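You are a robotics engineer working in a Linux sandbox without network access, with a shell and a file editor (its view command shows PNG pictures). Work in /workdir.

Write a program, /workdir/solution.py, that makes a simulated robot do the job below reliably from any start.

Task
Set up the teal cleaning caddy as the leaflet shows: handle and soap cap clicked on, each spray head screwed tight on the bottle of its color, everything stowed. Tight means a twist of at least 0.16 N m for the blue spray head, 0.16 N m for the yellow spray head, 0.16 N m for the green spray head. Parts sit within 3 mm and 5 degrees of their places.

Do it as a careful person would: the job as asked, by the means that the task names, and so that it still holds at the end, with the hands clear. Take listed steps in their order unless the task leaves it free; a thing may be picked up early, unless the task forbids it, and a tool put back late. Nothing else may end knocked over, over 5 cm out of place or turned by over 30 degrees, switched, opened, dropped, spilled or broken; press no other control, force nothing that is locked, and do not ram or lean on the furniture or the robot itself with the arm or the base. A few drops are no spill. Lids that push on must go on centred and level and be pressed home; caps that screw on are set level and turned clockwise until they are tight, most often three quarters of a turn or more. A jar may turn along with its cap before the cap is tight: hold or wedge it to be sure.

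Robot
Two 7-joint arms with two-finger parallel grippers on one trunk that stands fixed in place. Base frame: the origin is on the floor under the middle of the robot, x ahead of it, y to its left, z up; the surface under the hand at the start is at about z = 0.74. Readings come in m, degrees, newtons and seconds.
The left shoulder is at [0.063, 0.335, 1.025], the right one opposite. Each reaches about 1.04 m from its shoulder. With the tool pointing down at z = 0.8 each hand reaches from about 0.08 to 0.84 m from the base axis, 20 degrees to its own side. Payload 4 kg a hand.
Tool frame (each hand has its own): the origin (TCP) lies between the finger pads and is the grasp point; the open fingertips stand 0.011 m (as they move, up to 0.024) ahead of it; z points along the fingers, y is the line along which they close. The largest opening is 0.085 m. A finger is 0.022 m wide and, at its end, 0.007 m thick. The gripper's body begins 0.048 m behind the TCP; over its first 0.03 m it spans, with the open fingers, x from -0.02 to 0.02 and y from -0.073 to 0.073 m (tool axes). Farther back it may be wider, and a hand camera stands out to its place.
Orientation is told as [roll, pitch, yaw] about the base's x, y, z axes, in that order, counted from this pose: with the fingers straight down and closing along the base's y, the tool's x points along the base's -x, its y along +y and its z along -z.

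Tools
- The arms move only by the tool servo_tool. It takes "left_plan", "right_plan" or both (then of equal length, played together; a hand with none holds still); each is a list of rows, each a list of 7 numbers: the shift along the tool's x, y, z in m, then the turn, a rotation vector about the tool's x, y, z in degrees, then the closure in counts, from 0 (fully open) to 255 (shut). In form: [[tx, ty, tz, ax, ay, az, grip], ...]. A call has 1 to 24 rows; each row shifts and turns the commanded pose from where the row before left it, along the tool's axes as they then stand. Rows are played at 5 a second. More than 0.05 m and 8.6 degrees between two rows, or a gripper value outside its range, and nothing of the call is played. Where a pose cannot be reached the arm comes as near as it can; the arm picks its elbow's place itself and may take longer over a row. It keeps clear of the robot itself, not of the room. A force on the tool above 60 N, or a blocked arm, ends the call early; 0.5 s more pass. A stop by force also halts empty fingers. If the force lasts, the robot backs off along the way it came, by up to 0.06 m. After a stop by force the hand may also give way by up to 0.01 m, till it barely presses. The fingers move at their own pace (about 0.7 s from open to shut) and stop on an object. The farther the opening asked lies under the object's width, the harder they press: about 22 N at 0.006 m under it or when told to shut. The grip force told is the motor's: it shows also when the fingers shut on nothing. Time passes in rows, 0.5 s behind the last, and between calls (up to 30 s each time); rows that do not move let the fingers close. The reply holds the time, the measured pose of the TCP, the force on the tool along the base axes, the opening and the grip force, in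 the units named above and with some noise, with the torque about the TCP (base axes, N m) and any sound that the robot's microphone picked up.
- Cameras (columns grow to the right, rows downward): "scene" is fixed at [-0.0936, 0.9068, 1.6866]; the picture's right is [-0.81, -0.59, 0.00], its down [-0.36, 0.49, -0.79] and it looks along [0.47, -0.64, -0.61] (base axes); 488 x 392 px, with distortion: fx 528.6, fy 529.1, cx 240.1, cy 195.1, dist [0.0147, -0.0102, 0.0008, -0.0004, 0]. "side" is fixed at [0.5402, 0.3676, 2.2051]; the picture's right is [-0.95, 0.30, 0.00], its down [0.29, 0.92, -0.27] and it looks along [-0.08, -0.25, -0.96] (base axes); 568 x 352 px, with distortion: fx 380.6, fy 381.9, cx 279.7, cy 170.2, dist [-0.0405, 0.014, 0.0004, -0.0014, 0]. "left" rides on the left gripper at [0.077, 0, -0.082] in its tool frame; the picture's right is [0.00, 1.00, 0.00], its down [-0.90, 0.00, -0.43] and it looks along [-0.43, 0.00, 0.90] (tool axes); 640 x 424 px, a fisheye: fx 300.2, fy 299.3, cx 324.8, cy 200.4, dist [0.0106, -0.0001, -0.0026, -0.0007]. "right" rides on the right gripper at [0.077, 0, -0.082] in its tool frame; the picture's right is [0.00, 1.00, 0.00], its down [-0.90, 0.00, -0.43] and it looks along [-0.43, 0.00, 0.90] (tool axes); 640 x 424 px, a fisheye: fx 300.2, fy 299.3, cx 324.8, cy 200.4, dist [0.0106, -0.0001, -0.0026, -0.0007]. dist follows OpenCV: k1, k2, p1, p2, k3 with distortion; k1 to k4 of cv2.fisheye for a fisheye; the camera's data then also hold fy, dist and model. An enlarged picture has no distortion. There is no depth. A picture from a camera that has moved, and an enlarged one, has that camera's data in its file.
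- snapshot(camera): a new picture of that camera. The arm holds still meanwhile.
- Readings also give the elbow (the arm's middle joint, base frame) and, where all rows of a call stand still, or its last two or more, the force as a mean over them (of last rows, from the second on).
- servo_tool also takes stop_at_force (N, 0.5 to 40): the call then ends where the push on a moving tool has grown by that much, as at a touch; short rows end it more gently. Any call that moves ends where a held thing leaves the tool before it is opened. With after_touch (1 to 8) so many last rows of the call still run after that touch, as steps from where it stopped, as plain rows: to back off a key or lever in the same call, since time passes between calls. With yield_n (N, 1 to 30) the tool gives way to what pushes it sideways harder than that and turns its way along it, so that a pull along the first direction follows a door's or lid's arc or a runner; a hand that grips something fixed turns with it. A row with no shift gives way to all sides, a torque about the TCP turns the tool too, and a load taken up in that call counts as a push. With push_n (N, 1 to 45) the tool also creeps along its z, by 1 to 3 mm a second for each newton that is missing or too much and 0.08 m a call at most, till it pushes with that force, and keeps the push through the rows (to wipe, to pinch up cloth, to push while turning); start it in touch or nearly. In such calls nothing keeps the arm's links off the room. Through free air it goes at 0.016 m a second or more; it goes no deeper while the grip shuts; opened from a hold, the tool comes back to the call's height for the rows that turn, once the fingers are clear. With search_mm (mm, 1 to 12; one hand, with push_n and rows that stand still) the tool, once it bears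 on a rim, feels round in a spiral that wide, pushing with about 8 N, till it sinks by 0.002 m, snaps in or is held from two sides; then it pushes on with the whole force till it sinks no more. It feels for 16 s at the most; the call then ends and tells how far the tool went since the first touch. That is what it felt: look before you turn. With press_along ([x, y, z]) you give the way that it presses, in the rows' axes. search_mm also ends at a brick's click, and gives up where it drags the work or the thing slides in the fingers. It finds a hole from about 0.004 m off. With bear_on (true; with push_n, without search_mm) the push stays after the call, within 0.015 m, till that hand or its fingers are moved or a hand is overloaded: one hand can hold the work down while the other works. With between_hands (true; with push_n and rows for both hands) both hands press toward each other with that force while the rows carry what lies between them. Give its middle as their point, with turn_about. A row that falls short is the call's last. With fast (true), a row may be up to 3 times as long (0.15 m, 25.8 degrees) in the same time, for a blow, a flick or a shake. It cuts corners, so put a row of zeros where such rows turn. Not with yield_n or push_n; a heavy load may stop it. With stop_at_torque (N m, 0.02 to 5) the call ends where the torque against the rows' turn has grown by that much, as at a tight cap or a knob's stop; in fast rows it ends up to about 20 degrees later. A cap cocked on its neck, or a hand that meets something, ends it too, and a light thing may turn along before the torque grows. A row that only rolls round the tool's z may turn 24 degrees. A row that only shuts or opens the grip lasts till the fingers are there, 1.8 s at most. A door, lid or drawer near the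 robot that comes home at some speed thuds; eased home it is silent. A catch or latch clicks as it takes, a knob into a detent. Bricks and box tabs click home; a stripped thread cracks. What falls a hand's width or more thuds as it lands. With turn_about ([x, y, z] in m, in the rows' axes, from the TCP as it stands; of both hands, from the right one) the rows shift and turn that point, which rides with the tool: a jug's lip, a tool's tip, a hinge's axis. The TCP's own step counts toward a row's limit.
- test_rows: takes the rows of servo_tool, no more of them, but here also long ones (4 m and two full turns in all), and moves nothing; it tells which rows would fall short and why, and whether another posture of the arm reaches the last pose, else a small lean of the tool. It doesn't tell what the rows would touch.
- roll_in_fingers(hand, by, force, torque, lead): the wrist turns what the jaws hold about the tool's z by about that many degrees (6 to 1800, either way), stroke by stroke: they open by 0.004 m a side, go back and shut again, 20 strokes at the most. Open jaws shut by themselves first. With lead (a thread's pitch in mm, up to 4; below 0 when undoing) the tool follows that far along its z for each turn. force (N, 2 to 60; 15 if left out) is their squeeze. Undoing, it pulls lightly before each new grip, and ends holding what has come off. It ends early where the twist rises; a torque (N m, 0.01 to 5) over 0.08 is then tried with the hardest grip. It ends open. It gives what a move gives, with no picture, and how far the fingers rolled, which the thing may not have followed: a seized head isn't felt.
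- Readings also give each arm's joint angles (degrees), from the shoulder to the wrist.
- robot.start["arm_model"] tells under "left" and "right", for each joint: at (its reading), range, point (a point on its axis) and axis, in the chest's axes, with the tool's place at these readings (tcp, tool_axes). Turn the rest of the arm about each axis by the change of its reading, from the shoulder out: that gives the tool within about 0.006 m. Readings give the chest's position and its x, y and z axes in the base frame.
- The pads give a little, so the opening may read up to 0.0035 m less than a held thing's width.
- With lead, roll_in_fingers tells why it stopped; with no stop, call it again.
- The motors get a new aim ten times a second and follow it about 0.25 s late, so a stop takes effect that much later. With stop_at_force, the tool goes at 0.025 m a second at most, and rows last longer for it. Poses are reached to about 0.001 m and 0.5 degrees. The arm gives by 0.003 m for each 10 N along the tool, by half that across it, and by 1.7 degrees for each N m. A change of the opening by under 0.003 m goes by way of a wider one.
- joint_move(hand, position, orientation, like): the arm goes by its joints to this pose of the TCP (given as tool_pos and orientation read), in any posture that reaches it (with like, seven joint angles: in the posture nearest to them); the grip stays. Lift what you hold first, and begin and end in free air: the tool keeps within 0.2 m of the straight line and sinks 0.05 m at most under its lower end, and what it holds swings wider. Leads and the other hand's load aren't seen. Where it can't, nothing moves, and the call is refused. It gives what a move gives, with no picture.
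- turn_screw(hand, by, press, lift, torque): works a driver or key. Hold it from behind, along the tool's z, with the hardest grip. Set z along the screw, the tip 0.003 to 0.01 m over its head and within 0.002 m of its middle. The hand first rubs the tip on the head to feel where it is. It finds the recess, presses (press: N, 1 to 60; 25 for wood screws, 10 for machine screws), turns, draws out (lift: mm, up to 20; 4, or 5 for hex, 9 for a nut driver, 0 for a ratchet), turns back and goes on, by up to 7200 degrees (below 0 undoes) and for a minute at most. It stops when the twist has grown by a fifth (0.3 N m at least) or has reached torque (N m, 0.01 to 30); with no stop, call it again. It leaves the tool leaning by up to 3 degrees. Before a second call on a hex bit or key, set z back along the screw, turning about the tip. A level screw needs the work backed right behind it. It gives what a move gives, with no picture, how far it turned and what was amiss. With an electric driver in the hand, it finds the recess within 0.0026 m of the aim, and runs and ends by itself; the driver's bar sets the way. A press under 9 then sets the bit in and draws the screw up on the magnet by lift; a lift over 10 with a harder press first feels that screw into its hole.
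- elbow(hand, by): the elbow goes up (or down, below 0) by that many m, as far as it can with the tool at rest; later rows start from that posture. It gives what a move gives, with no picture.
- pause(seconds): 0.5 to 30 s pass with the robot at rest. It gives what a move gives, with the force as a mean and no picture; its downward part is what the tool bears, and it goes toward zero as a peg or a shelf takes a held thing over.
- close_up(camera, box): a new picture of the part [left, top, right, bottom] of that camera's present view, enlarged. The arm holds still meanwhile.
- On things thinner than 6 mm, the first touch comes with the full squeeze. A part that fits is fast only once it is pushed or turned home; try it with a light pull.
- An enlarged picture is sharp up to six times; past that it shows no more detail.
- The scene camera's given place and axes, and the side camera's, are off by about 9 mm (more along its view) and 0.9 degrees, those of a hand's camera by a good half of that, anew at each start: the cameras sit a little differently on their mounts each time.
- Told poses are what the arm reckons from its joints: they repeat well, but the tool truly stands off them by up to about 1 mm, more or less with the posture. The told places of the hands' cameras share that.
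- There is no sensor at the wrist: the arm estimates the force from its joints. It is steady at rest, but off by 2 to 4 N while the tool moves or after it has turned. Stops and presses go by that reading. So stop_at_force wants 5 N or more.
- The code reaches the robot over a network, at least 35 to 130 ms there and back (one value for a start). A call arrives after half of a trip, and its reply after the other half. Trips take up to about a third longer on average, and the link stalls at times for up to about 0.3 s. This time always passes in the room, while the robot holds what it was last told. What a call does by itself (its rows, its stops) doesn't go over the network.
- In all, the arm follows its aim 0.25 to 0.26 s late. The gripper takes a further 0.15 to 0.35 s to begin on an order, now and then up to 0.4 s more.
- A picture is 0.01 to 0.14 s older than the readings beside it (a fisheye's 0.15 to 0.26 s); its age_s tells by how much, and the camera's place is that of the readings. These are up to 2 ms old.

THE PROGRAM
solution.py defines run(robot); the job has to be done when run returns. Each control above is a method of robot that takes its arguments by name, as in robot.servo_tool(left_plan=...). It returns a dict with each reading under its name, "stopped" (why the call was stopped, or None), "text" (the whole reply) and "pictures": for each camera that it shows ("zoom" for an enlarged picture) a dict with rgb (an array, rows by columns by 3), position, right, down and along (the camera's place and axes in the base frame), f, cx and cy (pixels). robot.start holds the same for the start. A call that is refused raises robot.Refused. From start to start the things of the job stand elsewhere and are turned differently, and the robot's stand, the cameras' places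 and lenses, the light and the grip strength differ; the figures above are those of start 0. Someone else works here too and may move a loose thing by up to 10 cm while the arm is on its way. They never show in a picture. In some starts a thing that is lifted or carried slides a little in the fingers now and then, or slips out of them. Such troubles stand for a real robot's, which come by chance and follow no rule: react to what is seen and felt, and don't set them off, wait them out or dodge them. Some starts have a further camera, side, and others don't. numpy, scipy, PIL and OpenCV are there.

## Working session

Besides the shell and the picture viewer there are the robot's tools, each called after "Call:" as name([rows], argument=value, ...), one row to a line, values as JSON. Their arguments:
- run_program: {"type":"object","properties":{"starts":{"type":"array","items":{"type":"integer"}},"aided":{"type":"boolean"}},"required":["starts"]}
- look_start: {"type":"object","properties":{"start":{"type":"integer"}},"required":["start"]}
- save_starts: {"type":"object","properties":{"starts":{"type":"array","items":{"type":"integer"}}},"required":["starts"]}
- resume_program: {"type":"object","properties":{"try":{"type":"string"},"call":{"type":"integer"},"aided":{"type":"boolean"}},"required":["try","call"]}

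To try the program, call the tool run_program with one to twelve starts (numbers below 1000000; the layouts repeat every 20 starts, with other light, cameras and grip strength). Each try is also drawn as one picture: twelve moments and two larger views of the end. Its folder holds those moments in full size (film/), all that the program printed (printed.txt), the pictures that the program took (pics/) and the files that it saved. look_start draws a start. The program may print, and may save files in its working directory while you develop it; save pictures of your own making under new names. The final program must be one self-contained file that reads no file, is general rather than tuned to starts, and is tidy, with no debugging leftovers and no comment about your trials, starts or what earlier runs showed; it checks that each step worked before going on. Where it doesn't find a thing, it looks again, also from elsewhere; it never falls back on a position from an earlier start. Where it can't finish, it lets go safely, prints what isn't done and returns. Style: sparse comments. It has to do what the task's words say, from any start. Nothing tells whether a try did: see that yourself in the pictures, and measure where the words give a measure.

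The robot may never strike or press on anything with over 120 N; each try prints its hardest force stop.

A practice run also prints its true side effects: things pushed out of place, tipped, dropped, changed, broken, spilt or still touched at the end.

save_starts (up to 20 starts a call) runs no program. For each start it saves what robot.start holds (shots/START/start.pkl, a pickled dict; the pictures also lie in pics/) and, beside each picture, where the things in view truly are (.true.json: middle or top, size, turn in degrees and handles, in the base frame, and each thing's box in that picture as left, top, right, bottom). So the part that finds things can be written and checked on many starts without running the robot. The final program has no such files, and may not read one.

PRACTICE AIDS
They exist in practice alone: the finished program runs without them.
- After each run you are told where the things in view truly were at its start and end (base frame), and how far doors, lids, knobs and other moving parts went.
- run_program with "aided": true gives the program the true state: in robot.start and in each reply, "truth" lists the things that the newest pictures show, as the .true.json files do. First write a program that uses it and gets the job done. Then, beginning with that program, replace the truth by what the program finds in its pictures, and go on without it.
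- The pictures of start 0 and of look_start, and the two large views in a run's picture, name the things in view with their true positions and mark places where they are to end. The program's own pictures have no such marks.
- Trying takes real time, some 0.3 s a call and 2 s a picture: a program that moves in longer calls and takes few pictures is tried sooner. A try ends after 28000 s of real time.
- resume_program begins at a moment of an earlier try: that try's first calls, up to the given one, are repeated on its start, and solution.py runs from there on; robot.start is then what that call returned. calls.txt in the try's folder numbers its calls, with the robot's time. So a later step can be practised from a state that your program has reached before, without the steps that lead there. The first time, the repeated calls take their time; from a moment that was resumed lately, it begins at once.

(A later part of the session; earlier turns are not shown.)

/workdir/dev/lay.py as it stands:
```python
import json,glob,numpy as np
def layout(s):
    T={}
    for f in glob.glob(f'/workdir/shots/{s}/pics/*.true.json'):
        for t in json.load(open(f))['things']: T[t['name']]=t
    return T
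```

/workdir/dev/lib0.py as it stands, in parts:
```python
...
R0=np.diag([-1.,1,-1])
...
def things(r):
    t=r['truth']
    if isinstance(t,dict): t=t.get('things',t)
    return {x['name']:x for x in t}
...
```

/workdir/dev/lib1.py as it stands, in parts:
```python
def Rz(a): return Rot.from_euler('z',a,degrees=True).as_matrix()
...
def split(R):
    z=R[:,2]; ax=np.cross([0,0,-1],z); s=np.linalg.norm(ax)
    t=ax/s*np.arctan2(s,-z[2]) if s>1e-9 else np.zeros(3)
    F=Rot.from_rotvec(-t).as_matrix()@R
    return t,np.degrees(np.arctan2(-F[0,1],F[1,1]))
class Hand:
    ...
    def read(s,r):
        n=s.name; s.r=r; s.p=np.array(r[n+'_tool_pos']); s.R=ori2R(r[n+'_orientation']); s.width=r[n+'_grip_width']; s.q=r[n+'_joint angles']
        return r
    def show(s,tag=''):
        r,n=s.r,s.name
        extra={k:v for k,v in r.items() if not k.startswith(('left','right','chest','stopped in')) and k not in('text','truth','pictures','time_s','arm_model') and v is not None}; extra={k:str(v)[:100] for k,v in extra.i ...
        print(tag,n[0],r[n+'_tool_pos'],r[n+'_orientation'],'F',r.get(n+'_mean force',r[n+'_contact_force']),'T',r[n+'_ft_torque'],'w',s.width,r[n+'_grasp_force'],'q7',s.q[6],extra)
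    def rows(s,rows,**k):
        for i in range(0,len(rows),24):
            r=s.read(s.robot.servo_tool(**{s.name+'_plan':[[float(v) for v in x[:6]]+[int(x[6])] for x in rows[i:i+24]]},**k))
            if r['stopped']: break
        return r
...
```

View /workdir/dev/t.png

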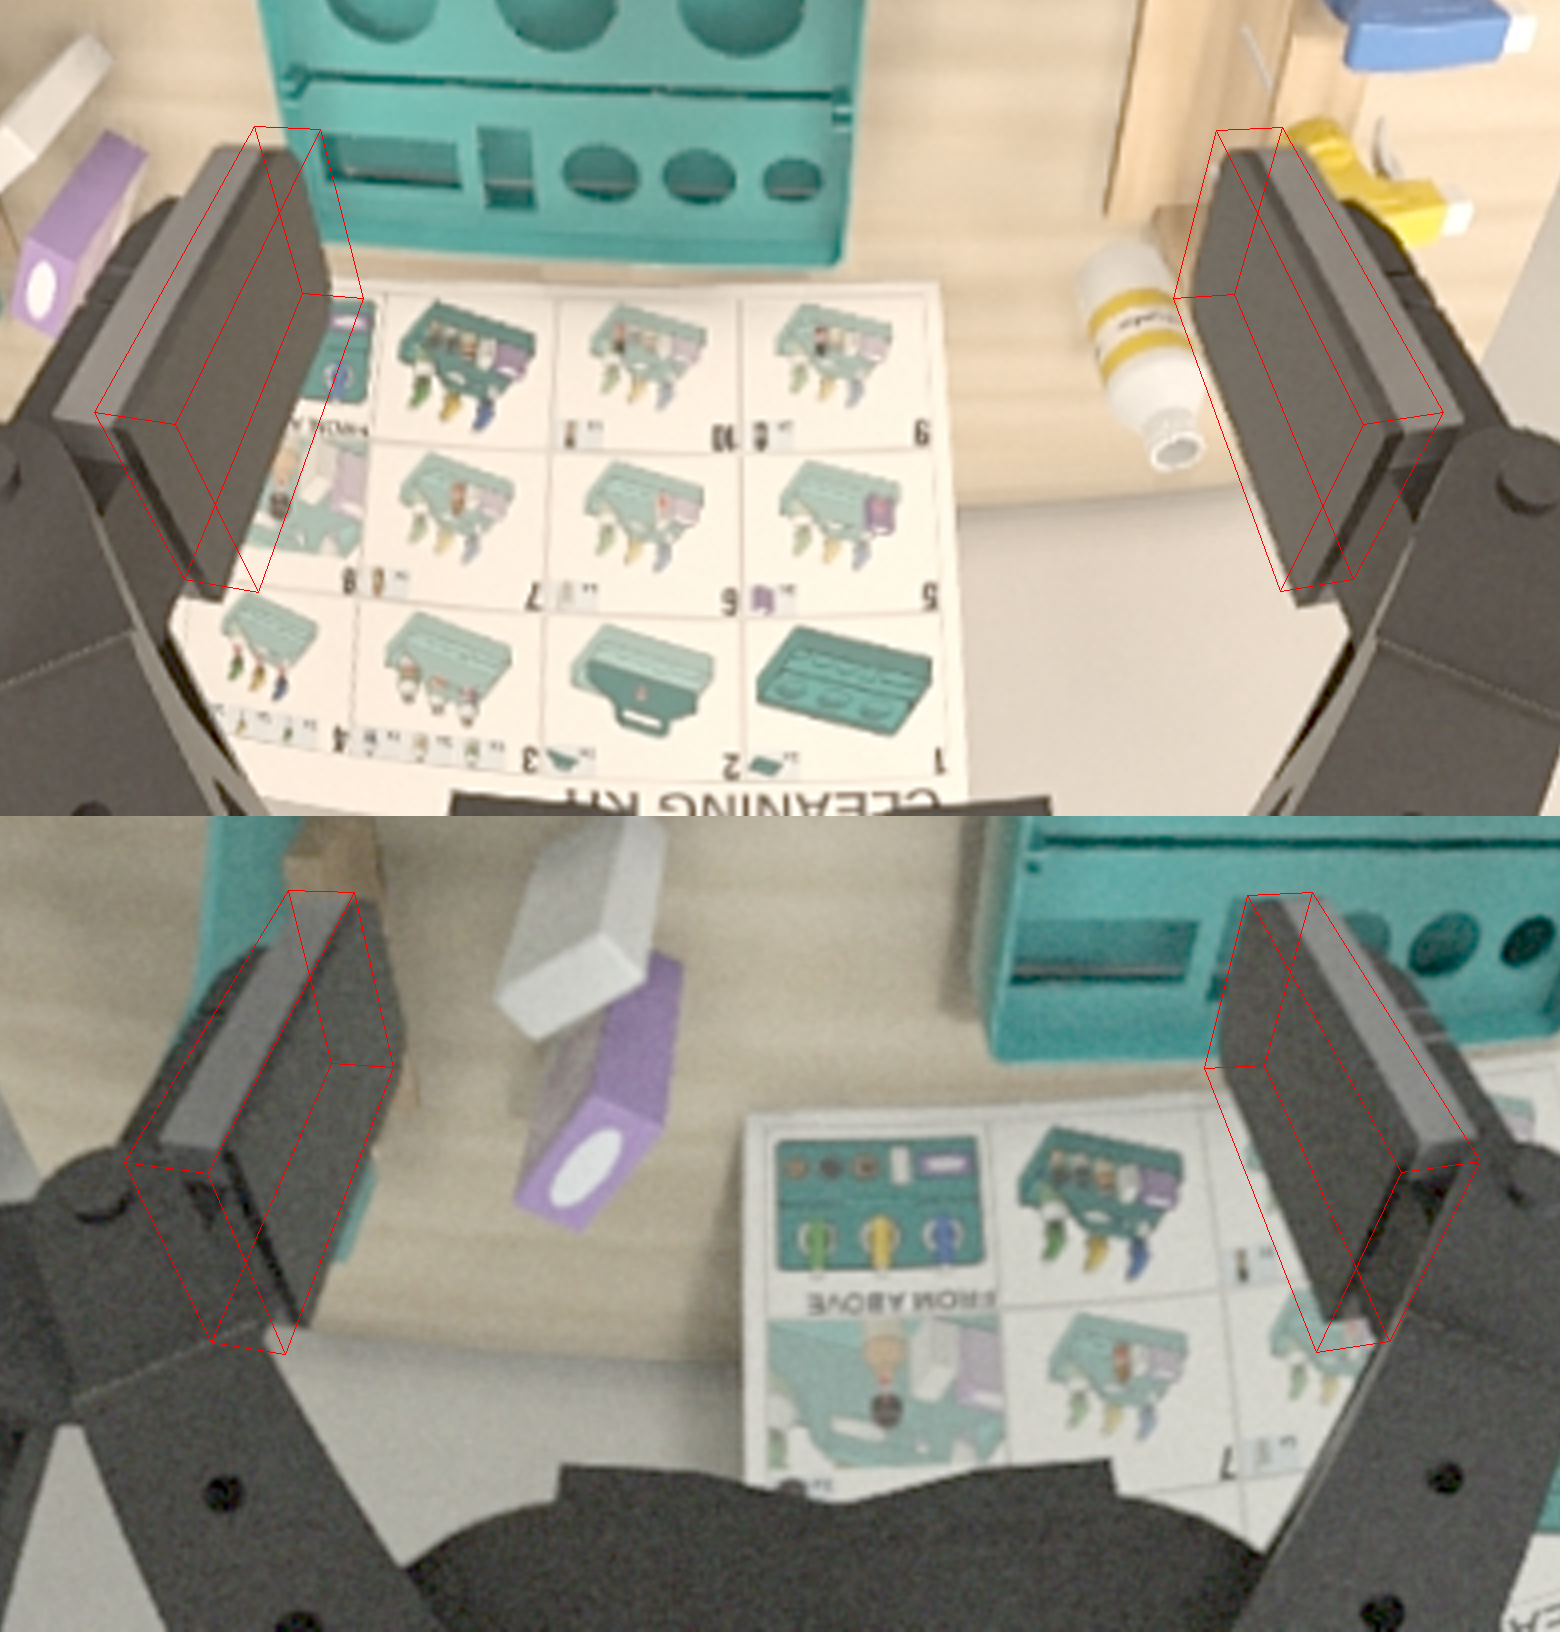

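```bash
cd /workdir
python3 -c "
import cv2
i=cv2.imread('dev/m_scene.png'); cv2.imwrite('dev/t.png',cv2.resize(i,None,fx=0.72,fy=0.72,interpolation=cv2.INTER_AREA))
import sys; sys.path.insert(0,'dev')
from lay import *
for s in range(20):
    T=layout(s); print(s,[(k[:9],t['centre'][:2],t['yaw']) for k,t in T.items() if k in('leaflet','cleaning caddy','yellow spray head','caddy handle')])
print(set(k for s in range(20) for k in layout(s)))
"
```

```text
0 [('cleaning ', [0.5, 0.025], 6.0), ('caddy han', [0.577, -0.444], -2.0), ('yellow sp', [0.683, 0.359], -94.0)]
1 [('cleaning ', [0.592, -0.041], -92.0), ('caddy han', [0.648, -0.427], -2.0), ('yellow sp', [0.659, 0.37], -82.0)]
2 [('cleaning ', [0.511, -0.035], -90.0), ('caddy han', [0.648, -0.384], 18.0), ('yellow sp', [0.5, 0.299], -90.0)]
3 [('cleaning ', [0.535, 0.052], -156.0), ('caddy han', [0.512, -0.367], -4.0), ('yellow sp', [0.559, 0.389], -95.0)]
4 [('cleaning ', [0.476, 0.099], -5.0), ('caddy han', [0.598, -0.376], 11.0), ('yellow sp', [0.609, 0.439], -55.0), ('leaflet', [0.776, 0.08], -93.0)]
5 [('cleaning ', [0.579, 0.045], 88.0), ('caddy han', [0.667, -0.371], -2.0), ('yellow sp', [0.561, 0.378], -90.0)]
6 [('cleaning ', [0.561, 0.016], -92.0), ('caddy han', [0.532, -0.411], 17.0), ('yellow sp', [0.675, 0.375], -92.0)]
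7 [('cleaning ', [0.638, 0.104], -84.0), ('caddy han', [0.67, -0.315], -27.0), ('yellow sp', [0.678, 0.431], -118.0)]
8 [('cleaning ', [0.672, 0.04], -90.0), ('caddy han', [0.616, -0.398], 0.0), ('yellow sp', [0.749, 0.31], -89.0)]
9 [('cleaning ', [0.497, -0.104], -91.0), ('caddy han', [0.498, -0.464], -8.0), ('yellow sp', [0.479, 0.313], -101.0)]
10 [('cleaning ', [0.622, 0.007], 88.0), ('caddy han', [0.616, -0.324], -10.0), ('yellow sp', [0.666, 0.418], -83.0)]
11 [('cleaning ', [0.556, 0.108], -94.0), ('caddy han', [0.534, -0.294], 0.0), ('yellow sp', [0.56, 0.466], -88.0)]
12 [('cleaning ', [0.511, 0.065], -90.0), ('caddy han', [0.45, -0.332], -4.0), ('yellow sp', [0.468, 0.471], -95.0)]
13 [('cleaning ', [0.633, 0.042], -12.0), ('caddy han', [0.628, -0.416], 6.0), ('yellow sp', [0.661, 0.378], -90.0)]
14 [('cleaning ', [0.54, 0.037], -89.0), ('caddy han', [0.556, -0.317], 4.0), ('yellow sp', [0.63, 0.366], -80.0)]
15 [('cleaning ', [0.536, 0.031], -84.0), ('caddy han', [0.525, -0.422], 9.0), ('yellow sp', [0.538, 0.386], -80.0)]
16 [('cleaning ', [0.582, 0.107], -155.0), ('caddy han', [0.724, -0.35], -22.0), ('yellow sp', [0.616, 0.432], -91.0)]
17 [('cleaning ', [0.533, -0.11], -87.0), ('caddy han', [0.548, -0.532], -9.0), ('yellow sp', [0.466, 0.28], -95.0)]
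18 [('cleaning ', [0.611, -0.085], -90.0), ('caddy han', [0.602, -0.496], 1.0), ('yellow sp', [0.62, 0.251], -72.0)]
19 [('cleaning ', [0.549, 0.015], -175.0), ('caddy han', [0.647, -0.477], -2.0), ('yellow sp', [0.541, 0.364], -97.0)]
{'blue spray head', 'slotted holder', 'yellow spray bottle', 'leaflet', 'soap bottle', 'green spray head', 'drying stand', 'cleaning caddy', 'trash bag roll', 'scrub brush', 'blue spray bottle', 'soap cap', 'dryer sheet box', 'caddy handle', 'yellow spray head', 'eraser pad', 'green spray bottle'}
```

View /workdir/dev/t.png

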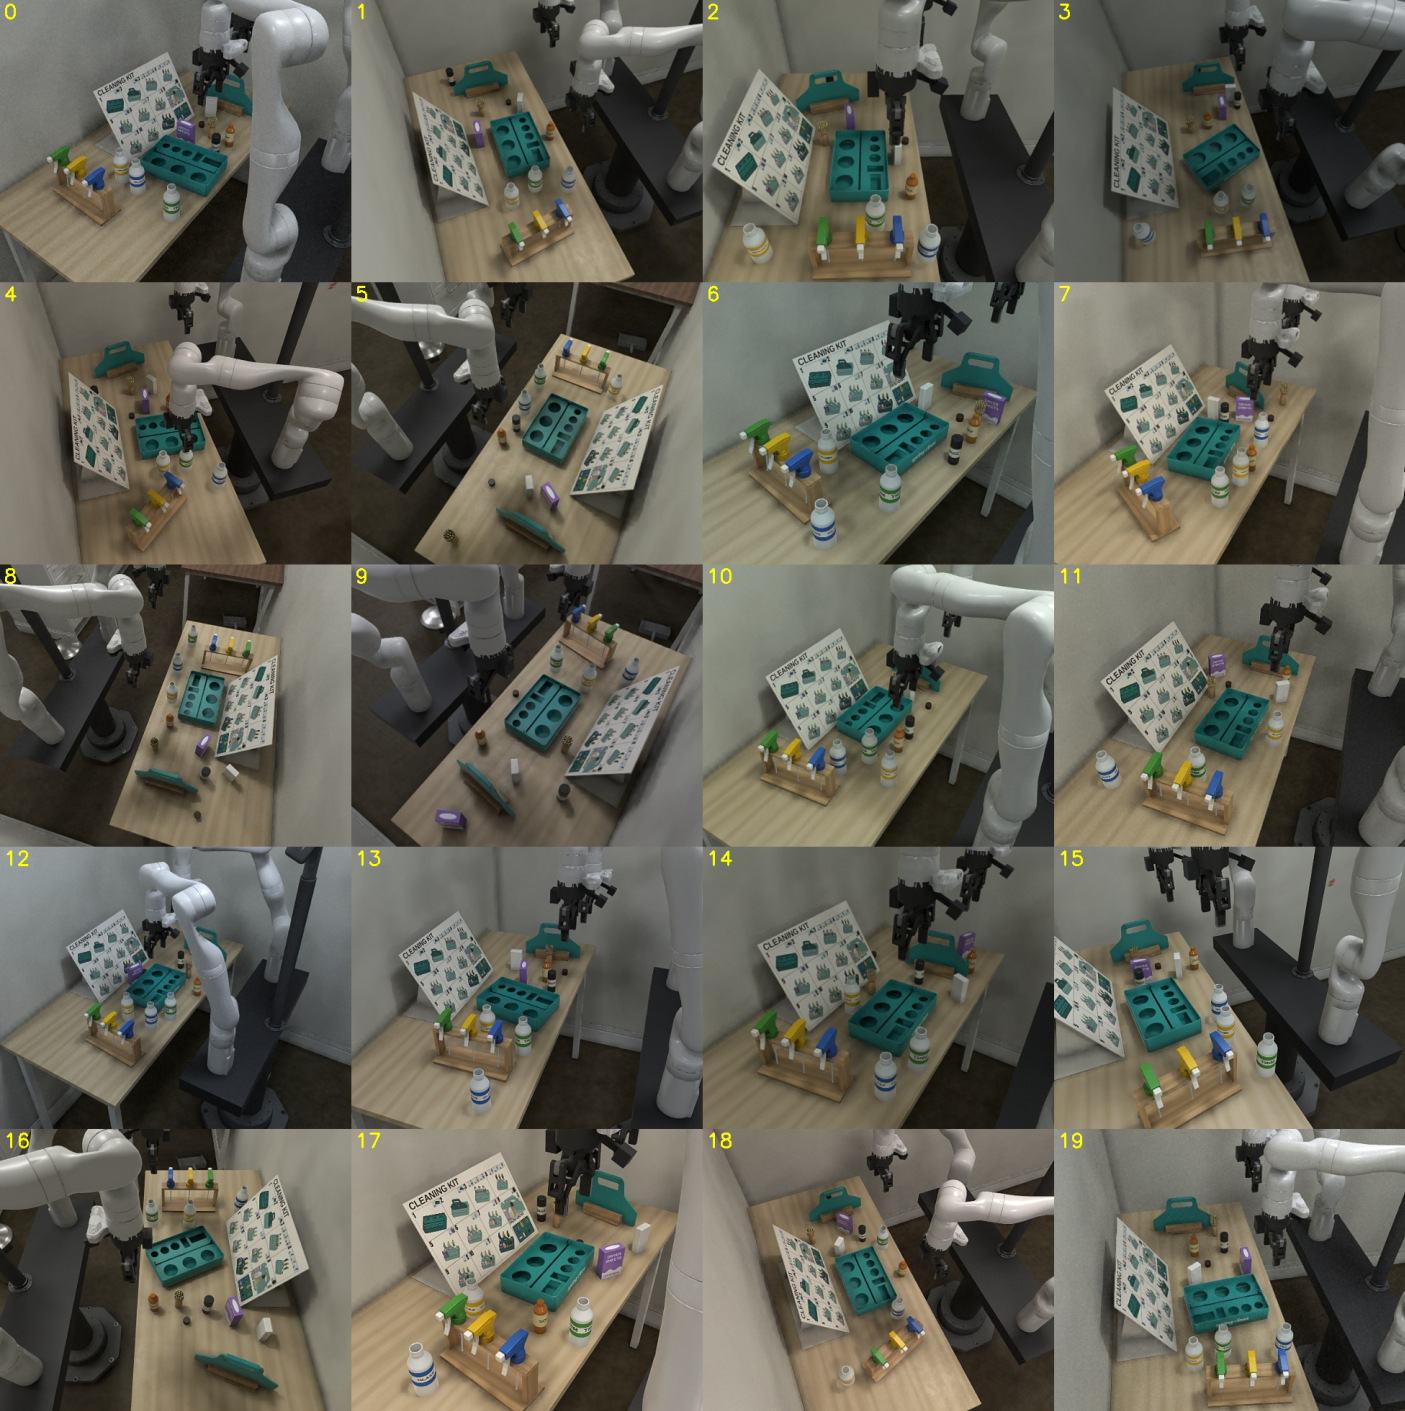

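```bash
cd /workdir && cat > dev/e2.py <<'E'
def run(robot):
    L,Rr=Hand(robot,'left'),Hand(robot,'right')
    out=[]
    def rec(r,h,pic): out.append((h.name,pic,{k:v for k,v in r.items() if k.startswith(h.name)}))
    for h in(L,Rr): rec(robot.start,h,robot.start['pictures'][h.name])
    T=things(robot.start)
    for x,y,z,yaw in((0.42,0.40,1.10,40),(0.60,0.30,1.12,150)):
        plans={}
        for h,s in((L,1),(Rr,-1)):
            y0=split(h.R)[1]; n=14; rows=[]; pp,RR=h.p,h.R
            for i in range(1,n+1):
                f=i/n; p1=h.p+(np.array([x,s*y,z])-h.p)*f; R1=Rz(y0+(s*yaw-y0)*f)@R0
                rows.append([*map(float,RR.T@(p1-pp)),*map(float,Rot.from_matrix(RR.T@R1).as_rotvec(degrees=True)),0]); pp,RR=p1,R1
            plans[h.name+'_plan']=rows+[[0]*7]*2
        r=robot.servo_tool(**plans)
        for h in(L,Rr):
            h.read(r); h.show(); s=robot.snapshot(camera=h.name); rec(r,h,s['pictures'][h.name]); T.update(things(s))
    pickle.dump((out,T),open('views.pkl','wb'))
E
cat dev/lib0.py dev/lib1.py dev/e2.py > solution.py
```

```text
(no output)
```

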